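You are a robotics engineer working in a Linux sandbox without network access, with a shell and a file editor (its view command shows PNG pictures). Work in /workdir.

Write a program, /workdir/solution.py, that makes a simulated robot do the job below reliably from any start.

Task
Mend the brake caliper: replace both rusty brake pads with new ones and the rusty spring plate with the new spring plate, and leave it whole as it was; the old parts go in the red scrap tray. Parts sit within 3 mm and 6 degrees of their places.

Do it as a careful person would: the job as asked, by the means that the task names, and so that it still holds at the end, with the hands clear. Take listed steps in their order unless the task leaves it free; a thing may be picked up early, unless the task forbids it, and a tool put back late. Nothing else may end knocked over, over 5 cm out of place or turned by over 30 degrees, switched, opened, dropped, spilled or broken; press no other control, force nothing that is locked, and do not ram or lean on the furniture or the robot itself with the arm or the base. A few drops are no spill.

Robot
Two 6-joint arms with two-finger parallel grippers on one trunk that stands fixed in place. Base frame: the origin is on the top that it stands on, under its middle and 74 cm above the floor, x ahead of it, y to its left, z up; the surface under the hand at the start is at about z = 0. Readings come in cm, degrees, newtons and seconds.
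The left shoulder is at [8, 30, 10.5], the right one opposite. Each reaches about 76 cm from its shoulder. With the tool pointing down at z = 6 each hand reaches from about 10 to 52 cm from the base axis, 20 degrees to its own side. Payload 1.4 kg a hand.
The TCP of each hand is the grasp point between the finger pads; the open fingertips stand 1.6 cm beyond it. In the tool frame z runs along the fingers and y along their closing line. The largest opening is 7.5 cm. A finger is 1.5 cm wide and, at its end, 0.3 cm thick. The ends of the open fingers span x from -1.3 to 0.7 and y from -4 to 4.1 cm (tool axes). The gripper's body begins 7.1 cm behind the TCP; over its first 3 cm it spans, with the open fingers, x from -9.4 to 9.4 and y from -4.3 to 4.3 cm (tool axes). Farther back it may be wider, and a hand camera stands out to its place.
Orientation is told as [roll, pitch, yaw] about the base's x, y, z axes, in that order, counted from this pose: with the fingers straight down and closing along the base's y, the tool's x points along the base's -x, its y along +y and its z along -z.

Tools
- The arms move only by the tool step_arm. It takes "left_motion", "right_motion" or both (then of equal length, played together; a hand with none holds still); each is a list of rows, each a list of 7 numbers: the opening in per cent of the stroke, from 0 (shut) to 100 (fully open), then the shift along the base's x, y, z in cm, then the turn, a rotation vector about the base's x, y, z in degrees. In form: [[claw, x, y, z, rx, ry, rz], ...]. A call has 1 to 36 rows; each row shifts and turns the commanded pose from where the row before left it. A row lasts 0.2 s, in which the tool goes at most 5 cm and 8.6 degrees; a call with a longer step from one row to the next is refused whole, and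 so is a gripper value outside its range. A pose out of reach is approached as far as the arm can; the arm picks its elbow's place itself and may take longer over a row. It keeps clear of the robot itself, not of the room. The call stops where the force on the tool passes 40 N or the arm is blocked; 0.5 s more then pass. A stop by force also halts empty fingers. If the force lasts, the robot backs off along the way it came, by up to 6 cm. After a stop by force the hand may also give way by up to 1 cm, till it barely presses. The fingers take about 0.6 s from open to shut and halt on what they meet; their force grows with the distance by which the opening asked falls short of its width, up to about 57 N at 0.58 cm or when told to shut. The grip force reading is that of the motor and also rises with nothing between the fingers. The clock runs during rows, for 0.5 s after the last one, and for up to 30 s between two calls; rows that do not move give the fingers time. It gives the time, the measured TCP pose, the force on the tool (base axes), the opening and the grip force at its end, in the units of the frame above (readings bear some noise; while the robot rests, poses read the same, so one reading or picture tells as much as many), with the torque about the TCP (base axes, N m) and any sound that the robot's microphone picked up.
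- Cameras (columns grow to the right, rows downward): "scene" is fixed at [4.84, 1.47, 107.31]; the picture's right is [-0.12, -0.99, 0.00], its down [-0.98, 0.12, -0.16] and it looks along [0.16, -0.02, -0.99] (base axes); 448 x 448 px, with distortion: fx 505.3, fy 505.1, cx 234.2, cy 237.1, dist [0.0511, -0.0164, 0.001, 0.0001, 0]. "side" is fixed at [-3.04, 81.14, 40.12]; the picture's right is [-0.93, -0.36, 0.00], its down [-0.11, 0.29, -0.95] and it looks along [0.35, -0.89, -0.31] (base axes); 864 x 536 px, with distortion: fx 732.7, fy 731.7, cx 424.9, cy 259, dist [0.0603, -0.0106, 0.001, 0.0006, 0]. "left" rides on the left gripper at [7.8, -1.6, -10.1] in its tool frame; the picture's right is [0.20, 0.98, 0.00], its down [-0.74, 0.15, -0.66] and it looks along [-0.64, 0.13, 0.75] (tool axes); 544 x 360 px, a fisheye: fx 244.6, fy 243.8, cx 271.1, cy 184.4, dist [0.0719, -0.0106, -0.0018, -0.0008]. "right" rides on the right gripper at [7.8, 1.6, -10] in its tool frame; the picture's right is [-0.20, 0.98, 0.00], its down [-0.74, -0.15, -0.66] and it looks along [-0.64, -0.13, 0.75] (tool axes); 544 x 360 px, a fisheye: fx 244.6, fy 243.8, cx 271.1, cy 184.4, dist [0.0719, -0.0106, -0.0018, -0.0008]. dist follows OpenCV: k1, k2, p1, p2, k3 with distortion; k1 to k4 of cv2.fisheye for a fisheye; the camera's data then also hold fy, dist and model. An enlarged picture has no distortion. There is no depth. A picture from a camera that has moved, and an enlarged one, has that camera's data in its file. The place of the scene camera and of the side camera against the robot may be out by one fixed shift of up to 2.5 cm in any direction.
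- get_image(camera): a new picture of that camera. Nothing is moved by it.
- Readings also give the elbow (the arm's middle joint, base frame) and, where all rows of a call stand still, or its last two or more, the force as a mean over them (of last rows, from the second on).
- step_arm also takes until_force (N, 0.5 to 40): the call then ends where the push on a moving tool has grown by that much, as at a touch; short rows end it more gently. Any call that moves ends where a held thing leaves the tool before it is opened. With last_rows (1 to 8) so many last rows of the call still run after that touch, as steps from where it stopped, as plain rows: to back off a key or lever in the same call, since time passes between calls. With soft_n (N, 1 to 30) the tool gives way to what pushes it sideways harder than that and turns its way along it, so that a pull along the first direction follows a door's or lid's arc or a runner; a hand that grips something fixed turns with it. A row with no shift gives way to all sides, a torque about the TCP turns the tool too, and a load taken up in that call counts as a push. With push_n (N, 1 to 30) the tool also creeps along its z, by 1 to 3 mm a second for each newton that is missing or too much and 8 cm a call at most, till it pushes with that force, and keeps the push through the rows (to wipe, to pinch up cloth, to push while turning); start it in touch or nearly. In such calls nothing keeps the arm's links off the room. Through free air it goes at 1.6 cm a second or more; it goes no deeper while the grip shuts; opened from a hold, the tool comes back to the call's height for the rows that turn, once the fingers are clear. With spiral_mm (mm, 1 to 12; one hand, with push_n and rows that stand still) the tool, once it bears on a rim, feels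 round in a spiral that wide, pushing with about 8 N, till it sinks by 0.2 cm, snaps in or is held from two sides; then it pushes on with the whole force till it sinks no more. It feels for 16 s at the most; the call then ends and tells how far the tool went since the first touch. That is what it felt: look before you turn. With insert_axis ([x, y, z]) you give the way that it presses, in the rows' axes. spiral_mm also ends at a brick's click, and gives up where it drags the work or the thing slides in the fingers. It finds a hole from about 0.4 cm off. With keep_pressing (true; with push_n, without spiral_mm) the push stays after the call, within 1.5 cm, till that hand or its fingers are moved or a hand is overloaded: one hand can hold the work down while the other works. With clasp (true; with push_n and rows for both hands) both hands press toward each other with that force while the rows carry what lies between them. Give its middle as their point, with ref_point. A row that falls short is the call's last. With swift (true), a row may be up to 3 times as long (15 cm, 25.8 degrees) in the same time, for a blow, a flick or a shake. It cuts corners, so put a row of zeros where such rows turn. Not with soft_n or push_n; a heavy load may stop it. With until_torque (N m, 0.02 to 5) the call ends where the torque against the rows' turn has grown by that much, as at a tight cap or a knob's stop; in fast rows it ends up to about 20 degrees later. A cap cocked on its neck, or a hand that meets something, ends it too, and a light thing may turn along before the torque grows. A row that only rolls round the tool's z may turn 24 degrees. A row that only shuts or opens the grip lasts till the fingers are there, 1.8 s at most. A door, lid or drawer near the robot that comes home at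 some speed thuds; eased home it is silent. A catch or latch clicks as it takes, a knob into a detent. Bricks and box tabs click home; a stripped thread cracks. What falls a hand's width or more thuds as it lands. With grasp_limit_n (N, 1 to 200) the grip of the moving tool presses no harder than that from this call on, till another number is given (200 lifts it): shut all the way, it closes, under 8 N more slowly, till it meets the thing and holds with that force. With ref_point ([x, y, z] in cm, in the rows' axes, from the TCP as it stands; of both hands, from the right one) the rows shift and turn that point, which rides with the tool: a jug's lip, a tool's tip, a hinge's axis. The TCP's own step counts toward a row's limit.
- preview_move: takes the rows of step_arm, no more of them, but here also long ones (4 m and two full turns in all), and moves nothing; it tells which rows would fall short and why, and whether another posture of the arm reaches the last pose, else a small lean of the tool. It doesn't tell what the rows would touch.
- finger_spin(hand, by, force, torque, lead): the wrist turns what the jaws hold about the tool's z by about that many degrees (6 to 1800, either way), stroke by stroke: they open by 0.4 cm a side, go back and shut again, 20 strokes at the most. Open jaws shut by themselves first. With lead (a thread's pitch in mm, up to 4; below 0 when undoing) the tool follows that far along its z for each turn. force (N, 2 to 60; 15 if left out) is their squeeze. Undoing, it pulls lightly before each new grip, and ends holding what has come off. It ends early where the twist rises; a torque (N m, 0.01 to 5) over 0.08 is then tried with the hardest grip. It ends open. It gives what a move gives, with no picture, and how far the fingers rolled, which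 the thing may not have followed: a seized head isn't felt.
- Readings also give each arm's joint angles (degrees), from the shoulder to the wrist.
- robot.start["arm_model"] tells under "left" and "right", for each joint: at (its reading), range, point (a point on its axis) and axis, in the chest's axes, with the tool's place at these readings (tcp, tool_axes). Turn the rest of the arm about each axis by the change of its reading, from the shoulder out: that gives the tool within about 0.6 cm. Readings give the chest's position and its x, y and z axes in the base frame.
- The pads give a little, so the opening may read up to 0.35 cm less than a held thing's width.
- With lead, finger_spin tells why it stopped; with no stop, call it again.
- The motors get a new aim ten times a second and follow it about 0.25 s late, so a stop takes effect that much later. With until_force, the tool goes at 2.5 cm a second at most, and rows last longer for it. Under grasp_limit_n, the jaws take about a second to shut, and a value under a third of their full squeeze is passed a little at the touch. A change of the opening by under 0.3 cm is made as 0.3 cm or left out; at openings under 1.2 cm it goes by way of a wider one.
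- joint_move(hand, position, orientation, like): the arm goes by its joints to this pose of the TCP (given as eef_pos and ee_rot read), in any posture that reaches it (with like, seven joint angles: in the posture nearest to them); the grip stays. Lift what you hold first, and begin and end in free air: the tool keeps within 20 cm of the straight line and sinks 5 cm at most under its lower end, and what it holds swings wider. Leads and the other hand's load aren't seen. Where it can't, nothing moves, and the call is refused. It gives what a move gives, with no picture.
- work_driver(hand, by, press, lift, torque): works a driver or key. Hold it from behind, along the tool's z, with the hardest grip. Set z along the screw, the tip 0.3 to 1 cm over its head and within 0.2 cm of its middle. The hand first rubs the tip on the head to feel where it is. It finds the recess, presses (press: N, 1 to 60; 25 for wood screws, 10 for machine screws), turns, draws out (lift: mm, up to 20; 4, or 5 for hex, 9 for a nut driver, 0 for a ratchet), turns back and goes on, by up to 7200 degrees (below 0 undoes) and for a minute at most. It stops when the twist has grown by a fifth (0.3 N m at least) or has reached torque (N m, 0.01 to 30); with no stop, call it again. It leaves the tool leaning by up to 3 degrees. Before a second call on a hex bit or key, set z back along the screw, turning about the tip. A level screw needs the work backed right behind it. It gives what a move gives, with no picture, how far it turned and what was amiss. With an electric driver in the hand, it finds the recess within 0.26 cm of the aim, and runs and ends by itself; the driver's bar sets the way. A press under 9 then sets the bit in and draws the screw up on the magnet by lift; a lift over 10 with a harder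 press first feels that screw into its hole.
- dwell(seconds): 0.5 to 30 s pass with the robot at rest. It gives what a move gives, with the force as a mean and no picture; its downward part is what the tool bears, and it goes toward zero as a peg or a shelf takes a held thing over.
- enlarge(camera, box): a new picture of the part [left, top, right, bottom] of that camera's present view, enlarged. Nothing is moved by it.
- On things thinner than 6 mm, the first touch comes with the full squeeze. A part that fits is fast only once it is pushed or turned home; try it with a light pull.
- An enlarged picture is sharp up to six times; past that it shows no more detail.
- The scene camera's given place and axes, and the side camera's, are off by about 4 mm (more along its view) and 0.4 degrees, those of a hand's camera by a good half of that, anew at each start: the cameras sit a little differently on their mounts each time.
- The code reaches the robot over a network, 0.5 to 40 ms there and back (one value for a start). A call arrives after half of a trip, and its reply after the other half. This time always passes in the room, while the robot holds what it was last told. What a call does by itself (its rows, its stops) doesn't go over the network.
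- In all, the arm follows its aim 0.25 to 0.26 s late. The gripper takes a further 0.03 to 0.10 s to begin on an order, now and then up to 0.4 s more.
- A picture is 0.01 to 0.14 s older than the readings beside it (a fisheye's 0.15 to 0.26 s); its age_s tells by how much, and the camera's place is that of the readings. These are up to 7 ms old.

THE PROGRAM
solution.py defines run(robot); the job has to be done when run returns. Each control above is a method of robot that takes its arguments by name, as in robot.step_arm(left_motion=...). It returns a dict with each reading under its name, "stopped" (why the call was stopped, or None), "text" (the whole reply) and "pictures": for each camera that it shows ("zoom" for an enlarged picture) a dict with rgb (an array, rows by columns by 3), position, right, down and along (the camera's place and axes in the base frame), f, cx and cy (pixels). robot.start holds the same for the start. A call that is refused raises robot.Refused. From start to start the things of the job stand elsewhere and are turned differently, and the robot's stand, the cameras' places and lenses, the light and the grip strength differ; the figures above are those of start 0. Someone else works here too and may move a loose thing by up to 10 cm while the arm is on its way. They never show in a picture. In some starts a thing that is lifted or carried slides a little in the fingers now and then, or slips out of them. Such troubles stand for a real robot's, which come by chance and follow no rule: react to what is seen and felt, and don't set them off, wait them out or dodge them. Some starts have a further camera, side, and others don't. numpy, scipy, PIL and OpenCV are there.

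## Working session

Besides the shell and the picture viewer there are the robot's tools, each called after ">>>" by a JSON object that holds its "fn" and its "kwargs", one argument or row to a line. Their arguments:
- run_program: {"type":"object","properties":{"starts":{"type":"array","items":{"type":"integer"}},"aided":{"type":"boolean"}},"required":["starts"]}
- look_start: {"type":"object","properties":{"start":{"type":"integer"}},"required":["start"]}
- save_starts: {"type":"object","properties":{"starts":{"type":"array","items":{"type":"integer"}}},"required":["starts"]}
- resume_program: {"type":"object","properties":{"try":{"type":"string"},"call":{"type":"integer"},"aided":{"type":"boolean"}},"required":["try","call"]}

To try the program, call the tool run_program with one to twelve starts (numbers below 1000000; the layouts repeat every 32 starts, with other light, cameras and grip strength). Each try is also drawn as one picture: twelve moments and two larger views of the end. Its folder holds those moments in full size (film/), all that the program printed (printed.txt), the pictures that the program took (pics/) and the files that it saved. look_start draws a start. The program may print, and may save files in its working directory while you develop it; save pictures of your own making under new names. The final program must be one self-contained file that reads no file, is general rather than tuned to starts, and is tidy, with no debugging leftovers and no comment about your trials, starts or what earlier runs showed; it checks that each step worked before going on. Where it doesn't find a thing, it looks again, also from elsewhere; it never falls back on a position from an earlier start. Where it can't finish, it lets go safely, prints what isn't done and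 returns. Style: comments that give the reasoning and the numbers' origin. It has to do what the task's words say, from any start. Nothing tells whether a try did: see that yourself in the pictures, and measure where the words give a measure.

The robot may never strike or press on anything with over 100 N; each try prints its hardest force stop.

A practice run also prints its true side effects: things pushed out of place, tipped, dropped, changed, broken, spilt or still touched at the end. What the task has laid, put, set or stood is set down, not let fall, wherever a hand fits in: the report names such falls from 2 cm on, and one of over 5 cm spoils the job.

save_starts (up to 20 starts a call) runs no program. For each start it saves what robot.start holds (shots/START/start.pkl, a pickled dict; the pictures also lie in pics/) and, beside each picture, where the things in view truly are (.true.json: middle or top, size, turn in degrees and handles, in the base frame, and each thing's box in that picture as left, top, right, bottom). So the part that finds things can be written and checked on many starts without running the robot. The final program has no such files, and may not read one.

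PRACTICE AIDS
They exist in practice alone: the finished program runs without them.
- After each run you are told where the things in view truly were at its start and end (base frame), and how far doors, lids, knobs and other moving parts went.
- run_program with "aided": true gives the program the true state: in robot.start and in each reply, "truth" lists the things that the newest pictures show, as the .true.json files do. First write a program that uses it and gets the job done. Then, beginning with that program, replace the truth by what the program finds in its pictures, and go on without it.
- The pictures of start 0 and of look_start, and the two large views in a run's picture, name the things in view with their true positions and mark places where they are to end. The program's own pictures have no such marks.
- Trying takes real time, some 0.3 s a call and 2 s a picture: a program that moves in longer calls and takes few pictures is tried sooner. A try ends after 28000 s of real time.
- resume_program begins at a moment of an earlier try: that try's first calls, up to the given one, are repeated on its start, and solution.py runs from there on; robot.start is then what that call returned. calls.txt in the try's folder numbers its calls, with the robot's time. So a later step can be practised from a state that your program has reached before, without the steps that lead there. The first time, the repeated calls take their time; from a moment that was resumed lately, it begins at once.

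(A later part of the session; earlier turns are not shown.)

```bash
cd /workdir && cat src/i_find.py src/i_hunt.py src/i_sight.py
```

```text
# ---------------------------------------------------------------------------
# Searching a picture
# ---------------------------------------------------------------------------

CELL = 0.5  # the bench is mapped in cells of this size, as far as the arms reach
GRID = np.stack(np.meshgrid(np.arange(0, 78, CELL), np.arange(-66, 66, CELL), indexing="ij"), -1)


def cell_of(p):
    return tuple(np.clip((p[:2] - GRID[0, 0]) / CELL, 0, np.subtract(GRID.shape[:2], 1)).astype(int))


def mean_over(values, size):
    return ndimage.uniform_filter(values.astype(np.float32), int(size / CELL), mode="constant")


class TopView:
    """What a picture shows at a height above each cell of the bench, where no known thing is in the way."""

    def __init__(self, pic, height, known):
        X = apply(inv(pic.T), np.dstack([GRID, np.full(GRID.shape[:2], height)]))
        uv, self.seen = pic.pixels(X), X[..., 2] > 1
        self.seen &= pic.inside(uv)
        self.seen[self.seen] = np.isinf(cast([(s, inv(pic.T) @ T) for s, T in known], unit(X[self.seen]))[0])
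        self.seen = ndimage.binary_erosion(self.seen, iterations=2)
        image = pic.features(1.0)
        slope = np.hypot(*(cv2.Sobel(image[..., 0], cv2.CV_32F, k, 1 - k) / 8 for k in (0, 1)))
        # The bench fills most of the view; it is grey and its blotches and shadows have soft edges.
        look, self.steep = sample(image, uv), -unit(X) @ pic.T[2, :3]
        if self.seen.any():
            look -= np.median(look[self.seen & (self.steep >= np.median(self.steep[self.seen]))], axis=0)
        self.hue, self.sharp = look[..., 1:], sample(cv2.dilate(slope, np.ones((3, 3))), uv) > 0.04
        self.grey = np.linalg.norm(self.hue, axis=-1) < 0.2
        self.bare = self.seen & self.grey & ~self.sharp & (np.abs(look[..., 0]) < 0.5)

    def clear(self):
        """The largest unbroken bare stretch that is seen from above; edges cut the floor and the leaflet off from it."""
        labels, _ = ndimage.label(self.bare & (self.steep > 0.6))
        return labels == 1 + np.bincount(labels.ravel(), minlength=2)[1:].argmax()

    def bareness(self, size):
        """The share of bare bench in what is seen of a square around each cell."""
        return mean_over(self.bare, size) / (mean_over(self.seen, size) + 0.02)

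    def seeds(self, colour, size):
        """Places, the likeliest first, where something of that colour and size stands on bare bench."""
        if colour == STEEL:
            match = self.sharp & self.grey
        else:  # shade takes much of a colour's strength, but leaves its hue
            hue = TINTS[colour, 1:]
            match = (unit(self.hue) @ unit(hue) > 0.93) & (self.hue @ hue > 0.35 * hue @ hue)
        amount, share = mean_over(mean_over(match * self.seen, size), size / 2), self.bareness(2 * size + 6)
        peaks = (amount == ndimage.maximum_filter(amount, int(1.5 * size / CELL))) & (amount > 0.03) & (share > 0.15)
        spots = GRID[peaks][np.argsort(-(amount * share ** 2)[peaks])]
        return [p for k, p in enumerate(spots) if k == 0 or cdist([p], spots[:k]).min() > size / 2]


def sweep(pic, shape, rests, turns, spot, others, slack, prior):
    """The best fit of a shape that rests in one of these poses, turned by up to 'turns', within 'slack' of a spot."""
    to_camera, options = inv(pic.T), []
    hiding = [(s, to_camera @ T) for s, T in others]
    for rest in rests:
        middle = np.r_[spot, apply(rest, shape.middle)[2]]
        scale = pic.f[0] / norm(middle - pic.T[:3, 3])
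        for yaw in np.arange(0, turns, 60 / shape.radius):  # a step moves the shape's rim by a centimetre
            T = flat(*spot, yaw) @ rest
            edges = Edges(pic, shape, to_camera @ T, hiding, 120)
            if len(edges.P) > 25:
                shift, score = edges.best_shift(pic, slack * scale, round(max(1.0, 0.2 * scale), 1))
                moved = pic.on_level(pic.project(middle) + shift, middle[2]) - middle
                options.append((-score, len(options), pose(moved) @ T))
    fits = [Fit(pic, shape, T, others, 0.5, doubt(prior, inv(T) @ pose(apply(T, shape.middle))))
            for _, _, T in sorted(options)[:5]]
    return max(fits, key=lambda fit: fit.score, default=None)


# ---------------------------------------------------------------------------
# Searching several pictures at once, for a part that may lie anyhow
# ---------------------------------------------------------------------------

def grown(mask, radius):
    return cv2.dilate(mask.astype(np.uint8), np.ones((2 * int(radius) + 1,) * 2, np.uint8)) > 0


class Clues:
    """What each pixel of a picture says, from -1 to 1, for a material being there that the known things do not explain."""

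    def __init__(self, pic, known, spot):
        self.pic, self.known, self.scale = pic, known, pic.f[0] / norm(spot - pic.T[:3, 3])
        uv = np.stack(np.meshgrid(np.arange(pic.w), np.arange(pic.h)), -1)
        rays, (h, w) = pic.rays(uv[::2, ::2]), uv.shape[:2]
        depth, stuff, _ = cast([(shape, inv(pic.T) @ T) for shape, T in known], rays.reshape(-1, 3))
        depth, stuff, steep = (a.reshape(rays.shape[:2]).repeat(2, 0).repeat(2, 1)[:h, :w]
                               for a in (depth, stuff, -rays @ pic.T[2, :3]))
        bench, inside = np.isinf(depth), pic.inside(uv) & (steep > 0.3)
        self.depth = np.minimum(depth, pic.T[2, 3] / np.maximum(steep, 0.3)) * inside
        image = pic.features(max(0.7, 0.03 * self.scale))
        look = image - np.median(image[bench & inside & (steep >= np.median(steep[inside]))], axis=0)
        light, hue = look[..., 0], look[..., 1:]
        # How far each pixel's hue is from each material's, in shade or in light; and from those expected near it.
        own = TINTS[:, 1:]
        strength = np.clip(hue @ own.T / ((own ** 2).sum(1) + 1e-6), 0.55, 1.3)
        off = np.linalg.norm(hue[:, :, None] - strength[..., None] * own, axis=-1).transpose(2, 0, 1)
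        near = np.array([grown(stuff == k, 1 + 0.25 * self.scale) for k in range(len(TINTS))])
        self.says = np.clip((np.where(near, off, 0.3).min(0) - off) / 0.12, -1, 1).astype(np.float32)
        # Steel has the bench's hue, but stands out from it in small bright and dark patches.
        size = 2 * int(1.5 * self.scale) + 1
        even = cv2.medianBlur(np.clip(128 + 60 * light, 0, 255).astype(np.uint8), size) / 60 - 128 / 60
        stands_out = np.clip(np.abs(light - even) / 0.1 - 1, -0.7, 1)
        self.says[STEEL] = np.minimum(self.says[STEEL] + stands_out * ~grown(~bench, 0.25 * self.scale), 1)
        self.says[BLACK] = np.minimum(np.clip((-light - 0.5) / 0.25, -1, 1), ~near[BLACK])
        self.says = np.clip(self.says, -1, 1) * inside

    def maps(self, blur):
        return np.array([cv2.GaussianBlur(says, (0, 0), blur * self.scale) for says in self.says])

    def weigh(self, maps, skin, R, p):
        """For many poses at once: what the pixels say that a part's faces would cover."""
        (P, normals, stuff), pic = skin, self.pic
        R, p = (pic.T[:3, :3].T @ R).astype(np.float32), apply(inv(pic.T), p).astype(np.float32)
        X, normals = P @ R.transpose(0, 2, 1) + p[:, None], normals @ R.transpose(0, 2, 1)
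        far = np.linalg.norm(X, axis=-1)
        u, v = np.clip(np.round(pic.pixels(X)), 0, (pic.w - 1, pic.h - 1)).astype(int).transpose(2, 0, 1)
        facing = np.maximum(-(normals * X).sum(-1) / far, 0)
        return (facing * (far < self.depth[v, u] + 0.3) * maps[stuff, v, u]).mean(1)

    def guesses(self, skin, R):
        """Places for a part at each turn R: one of its points on a pixel of its material, not far off the surface there."""
        P, _, stuff = skin
        k, found = CHANCE.integers(len(P), size=len(R)), np.full((len(R), 3), np.inf)
        for material in set(stuff):
            (v, u), chosen = np.nonzero(self.says[material] > 0.6), stuff[k] == material
            if len(u):
                i = CHANCE.integers(len(u), size=chosen.sum())
                far = self.depth[v[i], u[i]] - CHANCE.exponential(2.0, len(i))
                found[chosen] = apply(self.pic.T, self.pic.rays(np.c_[u[i], v[i]]) * far[:, None])
        return found - (R @ P[k, :, None])[..., 0]


def hunt(looks, thing, likely):
    """Poses of a part that suit all the pictures, the best first; 'likely' tells at which places it may be.

    Many guesses are shaken at random, ever more finely, and the worse ones dropped as they go.
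    """
    P, normals, stuff = thing.shape.skin(260)
    skin, count = ((P - thing.shape.middle).astype(np.float32), normals.astype(np.float32), stuff), 12000
    R = Rotation.random(len(looks) * count, random_state=1).as_matrix()
    level = Rotation.from_rotvec(np.outer(CHANCE.uniform(0, 2 * np.pi, len(R[::2])), UP)).as_matrix()
    R[::2] = level @ np.array(thing.rests)[CHANCE.integers(len(thing.rests), size=len(level)), :3, :3]
    p = np.vstack([look.guesses(skin, part) for look, part in zip(looks, np.split(R, len(looks)))])
    keep = np.flatnonzero(np.isfinite(p).all(1))
    keep = CHANCE.permutation(keep[likely(p[keep])])[:8000]
    R, p = R[keep], p[keep]
    for blur, survivors, shakes in [(0.5, 500, 12), (0.3, 150, 25), (0.15, 50, 40), (0.07, 20, 50)] if len(p) else []:
        maps = [look.maps(blur) for look in looks]

        def weigh(R, p):
            sunk = np.maximum(-(R[:, 2] @ skin[0].T + p[:, 2:]).min(1) - 0.2, 0)  # into the bench
            return np.mean([look.weigh(m, skin, R, p) for look, m in zip(looks, maps)], 0) - 0.05 * sunk

        score = weigh(R, p)
        keep = unlike(np.argsort(-score), R, p, 1.5 if survivors < 200 else 0.8, survivors)
        R, p, score = R[keep], p[keep], score[keep]
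        for _ in range(shakes):
            step = CHANCE.normal(size=(2, len(p), 3)) * CHANCE.exponential(blur, (2, len(p), 1))
            R2, p2 = Rotation.from_rotvec(step[0] / 3).as_matrix() @ R, p + step[1]
            new = weigh(R2, p2)
            better = new > score
            R[better], p[better], score[better] = R2[better], p2[better], new[better]
    if not len(p):
        return []
    return [(pose(p[k], R[k]) @ pose(-thing.shape.middle), score[k]) for k in unlike(np.argsort(-score), R, p, 1.5, 8)]


def unlike(order, R, p, apart, count):
    """The first poses in that order that lie apart from all before them; a turn counts at a radius of 3 cm."""
    marks, kept = np.c_[p, 2 * R.reshape(-1, 9)], []
    for k in order:
        if not kept or np.linalg.norm(marks[kept] - marks[k], axis=1).min() > apart:
            kept.append(k)
            if len(kept) == count:
                break
    return kept


# ---------------------------------------------------------------------------
# Looking
# ---------------------------------------------------------------------------

# Where an arm looks over the bench from: its bearing, and how far the camera is turned, both toward the other arm.
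LOOKOUTS = [(-20, 80), (55, -80), (25, 0), (10, 80), (20, -80), (65, 0), (-20, 0), (50, 80), (-40, -80)]
SEEN_AT = {YELLOW: 5, BLUE: 4, RED: 2, RUST: 1, STEEL: 1}  # about the height of what shows a thing's colour
SEEN = 0.3  # a right fit has 0.4 to 0.7 of its edges in the picture, a wrong one up to about 0.25


class Eyes:
    """An arm with its camera, the fixed cameras, and what they have shown of the things on the bench."""

    def __init__(self, robot, side, bench):
        self.arm, self.bench, self.things, self.caliper = Arm(robot, side), bench, bench.things, bench.caliper
        self.plan = Planner(self.arm, self.things)
        self.stands = [Stand(robot, name) for name in ("scene", "side") if name in robot.start["pictures"]]
        self.bare = np.zeros(GRID.shape[:2], bool)  # where the bench was seen to be free

    def lookout(self, bearing, spin):
        """A pose near the arm's foot that is higher than all things on the bench."""
        inward = -np.sign(self.arm.real.base[1])
        return flat(*self.arm.real.base[:2], inward * bearing) @ tool((22, 0, 28), 0, 32) @ turn(z=-inward * spin)

    def park(self):
        self.plan.go(self.lookout(-52, 0))

    def around(self, *sought):
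        """All else that may show in a picture."""
        if self.plan.held:
            self.plan.held.put(self.arm.T @ self.plan.grip)
        others = [(t.shape, t.T) for t in self.things if t not in sought and t.T is not None]
        return others + hand_shapes(self.arm.T, self.arm.width)

    def own(self, camera):
        """What of the robot may show to a camera."""
        return self.plan.fixed + ([] if camera is self.arm else [(arm_shape(self.arm), np.eye(4))])

    def picture(self, thing, margin=0.0):
        self.around()
        box = block(GREY, *zip(thing.shape.low - margin, thing.shape.high + margin))[0][1]
        return self.arm.picture(apply(thing.T, box if margin else thing.shape.corners))

    def fit(self, pic, thing, slack, prior, guess=None):
        return Fit(pic, thing.shape, thing.T if guess is None else guess, self.around(thing), slack, prior)

    def sweep_at(self, camera, thing, spot, slack):
        """The fit of a thing, with what sits in it, that rests any way near a spot; None if it is not there."""
        riders = [t for t in self.things if t.carrier is thing]
        shape = Shape(thing.shape.solids + sum((placed(t.shape.solids, t.offset) for t in riders), []))
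        reach = (slack + 0.8 * shape.radius) * np.array([-1, 1])
        pic = camera.picture(block(GREY, spot[0] + reach, spot[1] + reach, (0, shape.high[2]))[0][1])
        prior = [1, 1, 0.3, 0.6, 0.6, 6] if camera.aligned else [2, 2, 1.5, 3, 3, 6]
        turns = 180 if len(thing.twins) > 1 and len(thing.rests) == 1 and not riders else 360
        fit = sweep(pic, shape, thing.rests, turns, spot, self.around(thing, *riders) + self.own(camera), slack, prior)
        # Of the many poses tried, some suit by chance, and the more so the fewer edges they have in view.
        if fit and fit.score > SEEN - 0.02 + 2 / np.sqrt(fit.count + 1) and norm(apply(fit.T, shape.middle)[:2] - spot) < 2 * slack:
            return fit
        return None

    # -- things whose places are nearly known

    def sight_caliper(self, slack=0.25):
        """Set the arm's calibration right by a look at the caliper; gives the picture if that worked."""
        caliper, guess = self.caliper, self.caliper.T
        if slack > 2:
            rough = self.sweep_at(self.arm, caliper, guess[:2, 3], 2 * slack)
            guess = min((rough.T @ M for M in caliper.twins), key=lambda T: norm(gap(T, caliper.T)[3:])) if rough else guess
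        pic = self.picture(caliper, slack if slack > 1 else 0)
        fit = self.fit(pic, caliper, min(slack, 1.5), doubt([slack] * 3 + [3 * slack] * 3, move(z=6)), guess)
        if fit.score < SEEN or fit.count < 200 or not self.arm.learn(pic, fit, True):
            return None
        change = flat(*self.arm.error[MARK]) @ inv(caliper.T)
        for thing in self.things:
            if thing.carrier is None and thing.T is not None:
                thing.put(change @ thing.T)
        return pic

    def sight(self, thing, slack):
        """Set right the place of a thing that rests on something level; tells whether it is there."""
        pic = self.picture(thing, slack) if thing.shape.radius < 15 else self.arm.picture()
        fit = self.fit(pic, thing, slack, doubt([slack, slack, 0.15, 0.5, 0.5, 8], inv(thing.T) @ pose(thing.middle())))
        if fit.score > SEEN:
            thing.put(fit.T, thing.carrier)
        return fit.score > SEEN

    def sight_held(self):
        """Set right how the held thing lies in the fingers, between which it can slide and swivel."""
        thing, pinch = self.plan.held, move(z=1.0)
        pic, fits = self.picture(thing, 0.5), []
        prior = doubt([0.3, 0.03, 0.3, 0.2, 5, 0.2], inv(self.plan.grip) @ pinch)
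        for angle in (0, 8, -8, 16, -16, 24, -24):
            guess = self.arm.T @ pinch @ turn(y=angle) @ inv(pinch) @ self.plan.grip
            fits.append(self.fit(pic, thing, 0.25 if angle == 0 else 0.6, prior, guess))
            if fits[0].score > 0.55:
                break
        fit = max(fits, key=lambda f: f.score)
        if fit.score > SEEN:
            self.plan.grip = inv(self.arm.T) @ fit.T
        return fit.score > SEEN

    # -- things whose places are not known

    def views(self):
        """The cameras to search with, in turn; the arm moves on before each of its views."""
        self.park()
        yield from self.stands
        for lookout in LOOKOUTS:
            try:
                self.plan.go(self.lookout(*lookout))
            except Trouble:
                continue
            yield self.arm

    def spot(self, camera, pic, thing):
        """Find a thing in a wide picture. It must stand on bare bench, as the leaflet has drawings that look like it."""
        size = 1.1 * thing.shape.radius
        for seed in TopView(pic, SEEN_AT[thing.colour], self.around() + self.own(camera)).seeds(thing.colour, size)[:3]:
            fit = self.sweep_at(camera, thing, seed, 2 + 0.45 * size)
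            if fit and pic.inside(pic.project(apply(fit.T, thing.points))).mean() > 0.8:
                thing.put(fit.T)
                if TopView(pic, 0, self.around() + self.own(camera)).bareness(2 * size + 2)[cell_of(thing.middle())] > 0.3:
                    return
                thing.put(None)

    def seek(self, *things, least=1):
        """Find things on the bench, in view after view, and note on the way where the bench is bare."""
        for thing in things:
            thing.put(None)
        for count, camera in enumerate(self.views(), 1):
            pic = camera.picture()
            for thing in things:
                if thing.T is None:
                    self.spot(camera, pic, thing)
            if camera.aligned:
                self.bare |= TopView(pic, 0, self.around() + self.own(camera)).clear()
            if count >= least and all(t.T is not None for t in things):
                return
        missing = [t.name for t in things if t.T is None]
        if missing:
            raise Trouble("not found: " + ", ".join(missing))

    # -- calibration

    def calibrate(self):
        """Learn the errors of the arm and the fixed cameras from views of the caliper, and where the pins' heads are."""
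        views = [(18, 0, 22, 0), (15, -50, 25, 15), (13, -95, 28, 0), (13, -40, 45, -15), (13, 40, 45, 15),
                 (13, 95, 28, 0), (13, 50, 25, -20), (11, 0, 15, 0), (12, 0, 25, 30), (12, 0, 25, -30)]
        caliper, good, heads = self.caliper, 0, np.zeros(2)
        self.arm.error[MARK] = *caliper.T[:2, 3], yaw_of(caliper.T)
        caliper.put(flat(*self.arm.error[MARK]))
        for view in views:
            T = self.plan.vantage(apply(caliper.T, (0, 0, 5)), *view)
            if T is not None:
                self.plan.go(T)
                pic = self.sight_caliper([3, 1.5, 1.5, 1.2, 0.6][min(good, 4)])
                good += pic is not None
                for k, M in enumerate(caliper.twins if pic else []):
                    others = [(caliper.shape, caliper.T), *hand_shapes(self.arm.T, self.arm.width)]
                    fit = Fit(pic, HEADS, caliper.T @ M, others, 0.1, doubt([0.05] * 3 + [0.2] * 3))
                    heads[k] += (fit.score - SEEN) * fit.count
        if good < 6:
            raise Trouble("the arm could not be calibrated on the caliper")
        self.arm.error[MARK][2] += 180 * heads.argmax()
        caliper.put(flat(*self.arm.error[MARK]))
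        self.arm.aligned = True
        self.park()
        for stand in self.stands:
            fit = self.sweep_at(stand, caliper, caliper.T[:2, 3], 6)
            stand.aligned = fit is not None
            if stand.aligned:
                stand.shift = pose(apply(caliper.T, (0, 0, 5)) - apply(fit.T, (0, 0, 5)))
        self.stands = [stand for stand in self.stands if stand.aligned]
```

```bash
cd /workdir && cat src/j_hand.py src/k_job.py
```

```text
# ---------------------------------------------------------------------------
# Taking hold, setting down and letting go
# ---------------------------------------------------------------------------

def first(options, what):
    for option in options:
        return option
    raise Trouble(f"there is no room to {what}")


def landing(T):
    """The tool's pose T, lifted as far as keeps the fingertips off the bench."""
    return move(z=max(0.15 - apply(T, FINGER_POINTS[0])[:, 2].min(), 0.05)) @ T


class Hand(Eyes):
    def at(self, T):
        """The tool's pose that has the held thing at T."""
        return T @ inv(self.plan.grip)

    def held_pose(self):
        return self.arm.T @ self.plan.grip

    def close_on(self, thing, grasp, way):
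        """Come in to a grasp from the shift 'way' off it, and shut."""
        arm, goal = self.arm, thing.T @ grasp.T
        arm.settle(pose(way) @ goal, 0.12)
        if not arm.push(arm.T, goal[:3, 3] - arm.T[:3, 3], 1.5, 0.4):
            raise Trouble(f"the fingers met something at the {thing.name}")
        arm.jaws(0)
        if not grasp.thickness - 0.35 < arm.width < grasp.thickness + 0.15:  # the finger pads give a little
            arm.jaws(grasp.opening)
            raise Trouble(f"the fingers missed the {thing.name}")
        # Shutting centres the thing and lays its faces on the fingers; the rest of the miss stays.
        off = gap(np.eye(4), inv(arm.T) @ goal) * (1, 0, 1, 0, 1, 0)
        self.plan.held, self.plan.grip = thing, twist(off) @ inv(grasp.T)
        arm.burden = thing.weight, apply(self.plan.grip, thing.shape.middle)
        thing.put(self.held_pose())

    def let_go(self, opening, way):
        """Open and draw back by the shift 'way'."""
        self.plan.held, self.arm.burden = None, (0.0, np.zeros(3))
        self.arm.jaws(opening)
        self.arm.glide(self.plan.eased(pose(way) @ self.arm.T))

    def rise(self, height):
        """Straight up, feeling for a catch; where the wrist must tip, it does so in the plane of the caliper's pads."""
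        start, n = self.arm.T, int(np.ceil(height / 0.8))
        for k in range(1, n + 1):
            goal = self.plan.eased(move(z=height * k / n) @ start, axis=self.caliper.T[:3, 0])
            self.arm.play([self.arm.angles(goal)])
            if goal[2, 3] - self.arm.T[2, 3] > 0.7:
                raise Trouble("the hand is caught")

    # -- on the bench

    def holds(self, thing, T, options, margin=3):
        """Those of the grasps by which the thing can be taken from pose T, each with the twin of T that it needs."""
        for grasp, twin in itertools.product(options, thing.twins):
            goal = T @ twin @ grasp.T
            if goal[2, 2] < -0.6 and self.plan.allows([goal, move(z=2.6) @ goal], grasp.opening, [thing], margin=margin):
                yield T @ twin, grasp

    def pick(self, thing, T, grasp):
        self.arm.opening = grasp.opening
        thing.put(T, thing.carrier)
        self.plan.go(self.plan.eased(move(z=4.5) @ T @ grasp.T))
        if not self.sight(thing, 1.0):
            raise Trouble(f"the {thing.name} is not where it was")
        self.close_on(thing, grasp, 2.6 * UP)
        self.rise(3)

    def clearings(self, thing):
        """Places within easy reach where the bench is bare, also beyond them, where the hand overhangs; the best first."""
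        base, share, obstacles = self.arm.real.base[:2], mean_over(self.bare, 13), self.plan.obstacles(thing)

        def merit(p):
            room = distance(np.array([(*p, 1)]), np.zeros(1), obstacles, 11)
            return room + 20 * share[cell_of(p)] + 12 * share[cell_of(p + 11 * unit(p - base))] - 0.05 * norm(p - self.caliper.T[:2, 3])

        spots = [p for p in GRID[::6, ::6].reshape(-1, 2) if abs(norm(p - base) - 30) < 6 and share[cell_of(p)] > 0.75]
        return sorted(spots, key=merit, reverse=True)

    def places(self, thing, grip, rest, wanted):
        """Where the thing, held so, can be set down in that resting pose, and then be taken by a wanted grasp."""
        upright = rest @ inv(grip)
        if upright[2, 2] > -0.6:
            return
        for spot in self.clearings(thing)[:16]:
            facing = self.plan.bearing(spot) - np.degrees(np.arctan2(-upright[1, 0], -upright[0, 0]))
            for more in (0, 30, -30, 60, -60, 90, -90, 120, -120, 150, -150, 180):
                T = flat(*spot, facing + more) @ rest
                poses = [move(z=z) @ landing(T @ inv(grip)) for z in (0.3, 3)]
                # With some reach to spare, as things never come to lie just as planned.
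                if (self.plan.allows(poses, 4, [thing], apply(grip, thing.points), margin=6)
                        and (not wanted or any(self.holds(thing, T, wanted, margin=8)))):
                    yield T

    def set_down(self, place):
        arm, thing = self.arm, self.plan.held
        self.plan.go(move(z=3) @ self.at(place))
        self.sight_held()
        goal = landing(self.at(place))
        arm.settle(move(z=1) @ goal, 0.15)
        arm.push(move(z=1) @ goal, -UP, 0.5, 0.4)
        thing.put(place)
        self.let_go(arm.width + 1.4, 5 * UP)
        if not self.sight(thing, 1.5):
            raise Trouble(f"the {thing.name} did not stay where it was put")

    def lay_down(self, wanted=()):
        thing = self.plan.held
        self.set_down(first((T for rest in thing.rests for T in self.places(thing, self.plan.grip, rest, wanted)),
                            f"lay the {thing.name} down"))

    def fetch(self, thing, wanted):
        """Take a thing up by a wanted grasp; where none can be had, set the thing down in a handier way first."""
        for _ in range(3):
            for T, grasp in self.holds(thing, thing.T, wanted):
                return self.pick(thing, T, grasp)
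            now = np.argmax([rest[2, :3] @ (thing.T @ twin)[2, :3] for rest in thing.rests for twin in thing.twins])
            handier = thing.rests[:max(now // len(thing.twins), 1)]
            T, grasp, place = first(((T, grasp, place) for rest in handier
                                     for T, grasp in self.holds(thing, thing.T, thing.makeshift)
                                     for place in self.places(thing, inv(grasp.T), rest, wanted if rest is handier[0] else ())),
                                    f"reach the {thing.name}")
            self.pick(thing, T, grasp)
            self.set_down(place)
        raise Trouble(f"the {thing.name} could not be turned right")




# ---------------------------------------------------------------------------
# The steps of the job. Each can be begun again from wherever a try left its part.
# ---------------------------------------------------------------------------

ROLLS = (0, 10, -10, 20, -20, 30, -30)  # a pin is round, so the hand may stand at any of these turns about it
PIN_WAY = (move(), move(0.5, 0, 5), move(11))  # a pin that the hand holds: home, from above, and drawn out


class Job(Hand):

    # -- parts in the caliper

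    def seat(self, part):
        return self.caliper.T @ part.seat

    def sight_lodged(self, part):
        """Set right the place of a part that is in its seat or on its way out of it; tells whether it is there."""
        seat, out = self.seat(part), part.way_out
        part.put(seat @ pose(out / 2))
        pic, fits = self.picture(part, 0.5 + norm(out) / 3), []
        sizes = [0.5, 0.05, 0.05, 0.5, 0.5, 0.5] if part.shape is PIN else [0.15, 0.15, 0.4, 1.5, 1.5, 1.5]
        for shift in np.linspace(0 * out, out, int(norm(out)) + 1):
            fits.append(self.fit(pic, part, 0.5, doubt(sizes, pose(part.shape.middle)), seat @ pose(shift)))
            if fits[0].score > 0.45:
                break
        fit = max(fits, key=lambda f: f.score)
        part.put(fit.T if fit.score > SEEN else seat, self.caliper)
        return fit.score > SEEN

    def is_home(self, part):
        """By the task's 0.3 cm and 6 degrees."""
        if part.carrier is not self.caliper:
            return False
        off = gap(part.seat @ pose(part.shape.middle), part.offset @ pose(part.shape.middle))
        return norm(off[:3]) < 0.3 and norm(off[3:]) < 6

    def suited(self, part):
        """The grasps with which the arm reaches all along a part's way in and out."""
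        ends = self.seat(part), pose(part.way_out) @ self.seat(part)
        return [g for g in part.proper if self.plan.allows([T @ g.T for T in ends], g.opening, self.things, margin=4)]

    def take_up(self, part, wanted):
        """Get a pad or a spring plate into the hand, out of the caliper or from the bench."""
        if part.carrier is self.caliper:
            grasp = first(self.suited(part), f"reach the {part.name}")
            self.arm.opening = grasp.opening
            self.plan.go(self.plan.eased(move(z=4.5) @ part.T @ grasp.T))
            self.sight_caliper()
            self.close_on(part, grasp, 2.6 * UP)
            self.rise(max(part.way_out[2], 5.5))
        elif self.plan.held is not part:
            self.fetch(part, wanted)

    def leave(self, part, opening, way):
        """Let go of a part that has gone into its seat, and see that it sits there."""
        if apply(inv(self.seat(part)), self.held_pose()[:3, 3]) @ unit(part.way_out) > 0.7:
            raise Trouble(f"the {part.name} did not go all the way in")
        part.put(self.seat(part), self.caliper)
        self.let_go(opening, way)
        if not (self.sight_lodged(part) and self.is_home(part)):
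            raise Trouble(f"the {part.name} does not sit right")

    def share_out_pads(self):
        """The new pads are alike: take them in the order, and to the seats, that need no change of grasp."""
        holder, pads = self.bench.holder, self.bench.pads

        def arrange(slots, seats):
            for pad, slot, seat in zip(pads, slots, seats):
                pad.carrier, pad.offset, pad.seat = holder, slot, seat

        def merit(plan):
            arrange(*plan)
            direct = 0
            for pad in pads:
                direct += any(self.holds(pad, pad.T, self.suited(pad)))
                pad.put(self.seat(pad), self.caliper)
            return direct

        if all(pad.carrier is holder for pad in pads):
            orders = itertools.permutations([pad.offset for pad in pads]), itertools.permutations(PAD_SEATS)
            arrange(*max(itertools.product(*orders), key=merit))

    def fit_pad(self, pad):
        arm, plan = self.arm, self.plan
        self.share_out_pads()
        self.take_up(pad, self.suited(pad))
        plan.go(self.at(self.seat(pad) @ move(-0.6, 0, 7.4)))
        self.sight_caliper()
        self.sight_held()
        seat = self.seat(pad)
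        # In between the bridges, well clear of the wall; then along the wall past the disc's top; then down freely.
        start = self.at(seat @ move(-0.6, 0, 7.0))
        arm.settle(start, 0.1, apply(plan.grip, (0, 0, 0)))
        if not arm.push(start, -2.5 * UP, 0.5, 0.35):
            raise Trouble("a new pad caught on a bridge")
        arm.push(self.at(seat @ move(-0.6, 0, 4.5)), 0.85 * seat[:3, 0], 0.45, 1.0)
        if not arm.push(self.at(seat @ move(0.25, 0, 4.5)), -1.8 * UP, 0.6, 0.4):
            raise Trouble("a new pad caught on the disc")
        arm.push(self.at(seat @ move(-0.1, 0, 2.7)), -2.8 * UP, 0.6, 0.4)
        self.leave(pad, 2.4, 4.5 * UP)

    def fit_spring(self, spring):
        arm, plan = self.arm, self.plan
        self.take_up(spring, self.suited(spring))

        def over(x, z, roll):
            T = self.seat(spring) @ move(x, 0, z)
            return plan.eased(self.at(T @ turn(y=roll)), T[:3, 3], self.caliper.T[:3, 0])

        plan.go(over(0.35, 5.8, -14))
        self.sight_caliper()
        self.sight_held()
        # It has 0.1 cm of play between the pads' tabs. So it is rolled, goes in with its low side first,
        # and is laid against that tab before the high side follows.
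        arm.settle(over(0.35, 5.4, -14), 0.1, apply(plan.grip, (0, 0, 0)))
        for x, z, roll in [(0.35, 4.9, -14), (0.35, 4.35, -14), (0, 4.35, -14), (-0.35, 4.35, -14), (-0.35, 3.85, -14),
                           (-0.3, 3.35, -14), (-0.1, 2.8, -7), (0, 2.2, 0), (0, 1.6, 0), (0, 1.1, 0), (0, 0.5, 0), (0, -0.1, 0)]:
            goal = over(x, z, roll)
            arm.play([arm.angles(goal)])
            if arm.T[2, 3] - goal[2, 3] > 0.4 and z > 0:
                raise Trouble("the new spring plate caught")
        self.leave(spring, 2.8, 5 * UP)

    # -- pins

    def grip_pin(self, pin):
        """Take hold of the head of a pin that is in the caliper."""
        T, grasp = first(((T, g) for g in pin.pulling for T in (pin.T @ turn(x=roll) for roll in ROLLS)
                          if self.plan.allows([pose(self.seat(pin)[:3, 3], T[:3, :3]) @ M @ g.T for M in PIN_WAY],
                                              g.opening, [pin], room=0.1, margin=10)), "reach a pin")
        pin.put(T, self.caliper)
        self.arm.opening = grasp.opening
        self.plan.go(T @ PIN_WAY[1] @ grasp.T)
        self.sight_caliper()
        self.close_on(pin, grasp, T[:3, :3] @ (0.2, 0, 2.0))

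    def pin_out(self, pin):
        """By how much the held pin stands out of its seat."""
        return apply(inv(self.seat(pin)), self.held_pose()[:3, 3])[0]

    def remove_pin(self, pin):
        arm, out = self.arm, self.caliper.T[:3, 0]
        if pin.carrier is self.caliper:
            self.grip_pin(pin)
            start, left = arm.T, SHAFT - self.pin_out(pin)
            # It is tight over its first 4 cm.
            arm.drive(start[:3, :3], (0, 0, 0.7), out, left - 4, 6.0)
            if self.pin_out(pin) < 3:
                raise Trouble("a pin is stuck")
            arm.glide(pose((left + 2) * out) @ start)
        if self.plan.held:
            self.sight_held()
            self.lay_down(pin.proper)

    def thread_pin(self, pin):
        """Bring the held pin's tip into its hole."""
        arm, plan = self.arm, self.plan
        roll = first((M for M in (turn(x=roll) for roll in ROLLS)
                      if plan.allows([self.at(self.seat(pin) @ M @ N) for N in PIN_WAY], 3, room=0.05, margin=10)),
                     "put a pin in")
        # The hole is hidden once the pin is in line with it, so the last look is from above.
        plan.go(self.at(self.seat(pin) @ roll @ move(3, 0, 5)))
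        self.sight_caliper()
        seat = self.seat(pin) @ roll
        arm.glide(self.at(seat @ move(SHAFT + 2, 0, 3)), self.at(seat @ move(SHAFT + 1.5)))
        for aside, up in [(0, 0), (0, 0.35), (0, -0.35), (0.3, 0), (-0.3, 0), (0, 0.7), (0, -0.7)]:
            start = self.at(seat @ move(SHAFT + 0.7, aside, up))
            arm.settle(start, 0.1, apply(plan.grip, (-SHAFT, 0, 0)))
            if arm.push(start, -2.4 * seat[:3, 0], 0.6, 0.6):
                arm.push(self.at(seat @ move(SHAFT - 1.7)), (1.7 - SHAFT) * seat[:3, 0], 0.7, 0.9)
                return seat[:3, :3]
        arm.glide(self.at(seat @ move(SHAFT + 1.5)))
        self.lay_down(pin.proper)
        raise Trouble("a pin did not find its hole")

    def fit_pin(self, pin):
        arm, inward = self.arm, -self.caliper.T[:3, 0]
        if pin.carrier is self.caliper:
            self.grip_pin(pin)
            axes = pin.T[:3, :3]
        else:
            self.take_up(pin, pin.proper)
            axes = self.thread_pin(pin)
        R, point = axes @ self.plan.grip[:3, :3].T, apply(self.plan.grip, (1.4, 0, 0))
        _, force = arm.drive(R, point, inward, self.pin_out(pin) + 0.5, 6.0)
        # Stay on it for a moment, then ease off, so that the hand does not spring forward when it opens.
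        for share in (0.85, 0.85, 0.1):
            arm.bear(R, share * force * inward, point)
        self.leave(pin, 3.0, axes @ (0.5, 0, 5))

    # -- the old parts

    def berths(self, part, opening):
        """Ways to lay the held part in the tray: its poses as it is let go and as it comes to lie.

        The pads go to the far wall, where the tipped hand clears the rim, and the spring plate to the near one.
        """
        tray, base, is_pad, options = self.bench.tray, self.arm.real.base[:2], isinstance(part, Pad), []
        obstacles, inside = self.plan.obstacles(tray), np.subtract(TRAY_INSIDE, 0.7)
        for yaw, rest, tip in itertools.product(range(0, 360, 15), part.rests[is_pad:], part.tips):
            end = move(z=TRAY_FLOOR) @ turn(z=yaw) @ rest
            start, P = resting(part.shape, end @ turn(y=tip), TRAY_FLOOR + 0.05), apply(end, part.shape.corners)[:, :2]
            pointing = (tray.T @ self.at(start))[:3, 2]
            if pointing[2] < -0.5 and pointing[:2] @ unit(tray.T[:2, 3] - base) > 0.1:
                for spot in itertools.product(*np.linspace(-inside - P.min(0), inside - P.max(0), 8).T):
                    M = tray.T @ move(*spot)
                    cost = 0.2 * abs((yaw + 45) % 90 - 45) + abs(tip) + norm(M[:2, 3] - base) * (-1 if is_pad else 1)
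                    options.append((cost, len(options), M @ start, M @ end))
        for _, _, start, end in sorted(options):
            goal, P = self.at(start), apply(end, part.points)
            if (goal[:2, 2] @ unit(goal[:2, 3] - base) > 0.2 and distance(P, np.zeros(len(P)), obstacles, 0.5) >= 0.5
                    and self.plan.allows([goal, move(z=4) @ goal], opening, room=0.4, margin=8)):
                yield inv(tray.T) @ start, inv(tray.T) @ end

    def scrap(self, part):
        arm, tray = self.arm, self.bench.tray
        if part.carrier is tray:
            return
        self.take_up(part, part.proper + part.makeshift)
        opening = STROKE if isinstance(part, Pad) else 3.5  # the pad's tab falls past the lower finger
        start, end = first(self.berths(part, opening), "lay a part in the tray")
        self.plan.go(move(z=4) @ self.at(tray.T @ start))
        if not self.sight(tray, 1.0):
            self.seek(tray)
            raise Trouble("the tray is not where it was")
        self.sight_held()
        above = move(z=1.5) @ self.at(tray.T @ start)
        arm.settle(above, 0.25)
        arm.push(above, -1.5 * UP, 0.5, 0.4)
        part.put(tray.T @ end, tray)
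        self.let_go(opening, -3.5 * arm.T[:3, 2] + 1.5 * UP)
        if not self.sight(part, 2.0):
            raise Trouble(f"the {part.name} is not where it was laid")

    # -- after trouble

    def withdraw(self):
        """Get the hand out into free air, with the part if that is still in it and comes along."""
        arm, plan, part = self.arm, self.plan, self.plan.held
        if part:
            part.put(self.held_pose())
            width = arm.width
            arm.glide(arm.T, rest=2)
            in_hole = part.shape is PIN and norm(apply(inv(self.seat(part)), part.T[:3, 3])[1:]) < 1 and self.pin_out(part) < SHAFT
            if arm.width < 0.15 or in_hole:
                return self.let_go(width + 1.8, 5 * UP)
        self.rise(max(0, min(6, 21 - arm.T[2, 3])))

    def relocate(self, thing):
        """Find a thing again: in its seat, where it was, near there, or anywhere on the bench."""
        bench = self.bench
        if thing.carrier is bench.holder:
            self.relocate(bench.holder)
        spot, fit = thing.middle(), None
        view = self.plan.vantage(spot * (1, 1, 0) + 3 * UP, 15)
        if view is not None:
            self.plan.go(view)
            if self.sight(thing, 1.5) and thing.carrier is not self.caliper:
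                return
            if thing.seat is not None and norm((spot - self.caliper.middle())[:2]) < 13 and self.sight_lodged(thing):
                return
            fit = self.sweep_at(self.arm, thing, spot[:2], 10)
        if fit:
            thing.put(fit.T)
        else:
            self.seek(thing)
        if thing in bench.old and (np.abs(apply(inv(bench.tray.T), thing.middle())[:2]) < TRAY_INSIDE).all():
            thing.put(thing.T, bench.tray)

    def persist(self, step, part, tries=5):
        for left in reversed(range(tries)):
            try:
                return step(part)
            except Trouble:
                if not left:
                    raise
            with contextlib.suppress(Trouble):
                self.withdraw()
            if self.plan.held is not part:
                self.relocate(part)

    def stand_back(self):
        """Lay down what is still in the hand, and get clear."""
        with contextlib.suppress(Trouble):
            if self.plan.held:
                self.withdraw()
        with contextlib.suppress(Trouble):
            if self.plan.held:
                self.lay_down()
        with contextlib.suppress(Trouble):
            self.park()


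def begin(robot, bench):
    """Get both arms out of the view, find the caliper, and give the work to the arm that is nearer to it."""
    left, right = Job(robot, "left", bench), Job(robot, "right", bench)
    for job in (left, right):
        job.arm.glide(job.lookout(0, 0), pace=2.5)
        job.park()
    for job, other in ((left, right), (right, left)):
        job.plan.fixed.append((arm_shape(other.arm), np.eye(4)))
    for job in (left, right):
        if bench.caliper.T is None:
            with contextlib.suppress(Trouble):
                job.seek(bench.caliper)
            job.park()
    if bench.caliper.T is None:
        raise Trouble("not found: caliper")
    return min((left, right), key=lambda job: norm(job.arm.real.base - bench.caliper.middle()))


def run(robot):
    bench, job = Bench(), None
    steps = ([("take out", Job.remove_pin, pin) for pin in bench.pins]
             + [("scrap", Job.scrap, part) for part in bench.old]
             + [("fit", Job.fit_pad, pad) for pad in bench.pads] + [("fit", Job.fit_spring, bench.spring)]
             + [("put back", Job.fit_pin, pin) for pin in bench.pins])
    try:
        job = begin(robot, bench)
        job.calibrate()
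        job.seek(bench.tray, bench.holder, bench.spring, least=len(job.stands) + 5)
        while steps:
            _, step, part = steps[0]
            job.persist(step.__get__(job), part)
            steps.pop(0)
        print("The caliper is mended, and the old parts are in the tray.")
    except (Trouble, robot.Refused) as trouble:
        print(f"Gave up: {trouble}. Not done: " + ", ".join(f"{verb} a {part.name}" for verb, _, part in steps) + ".")
    if job:
        job.stand_back()
```

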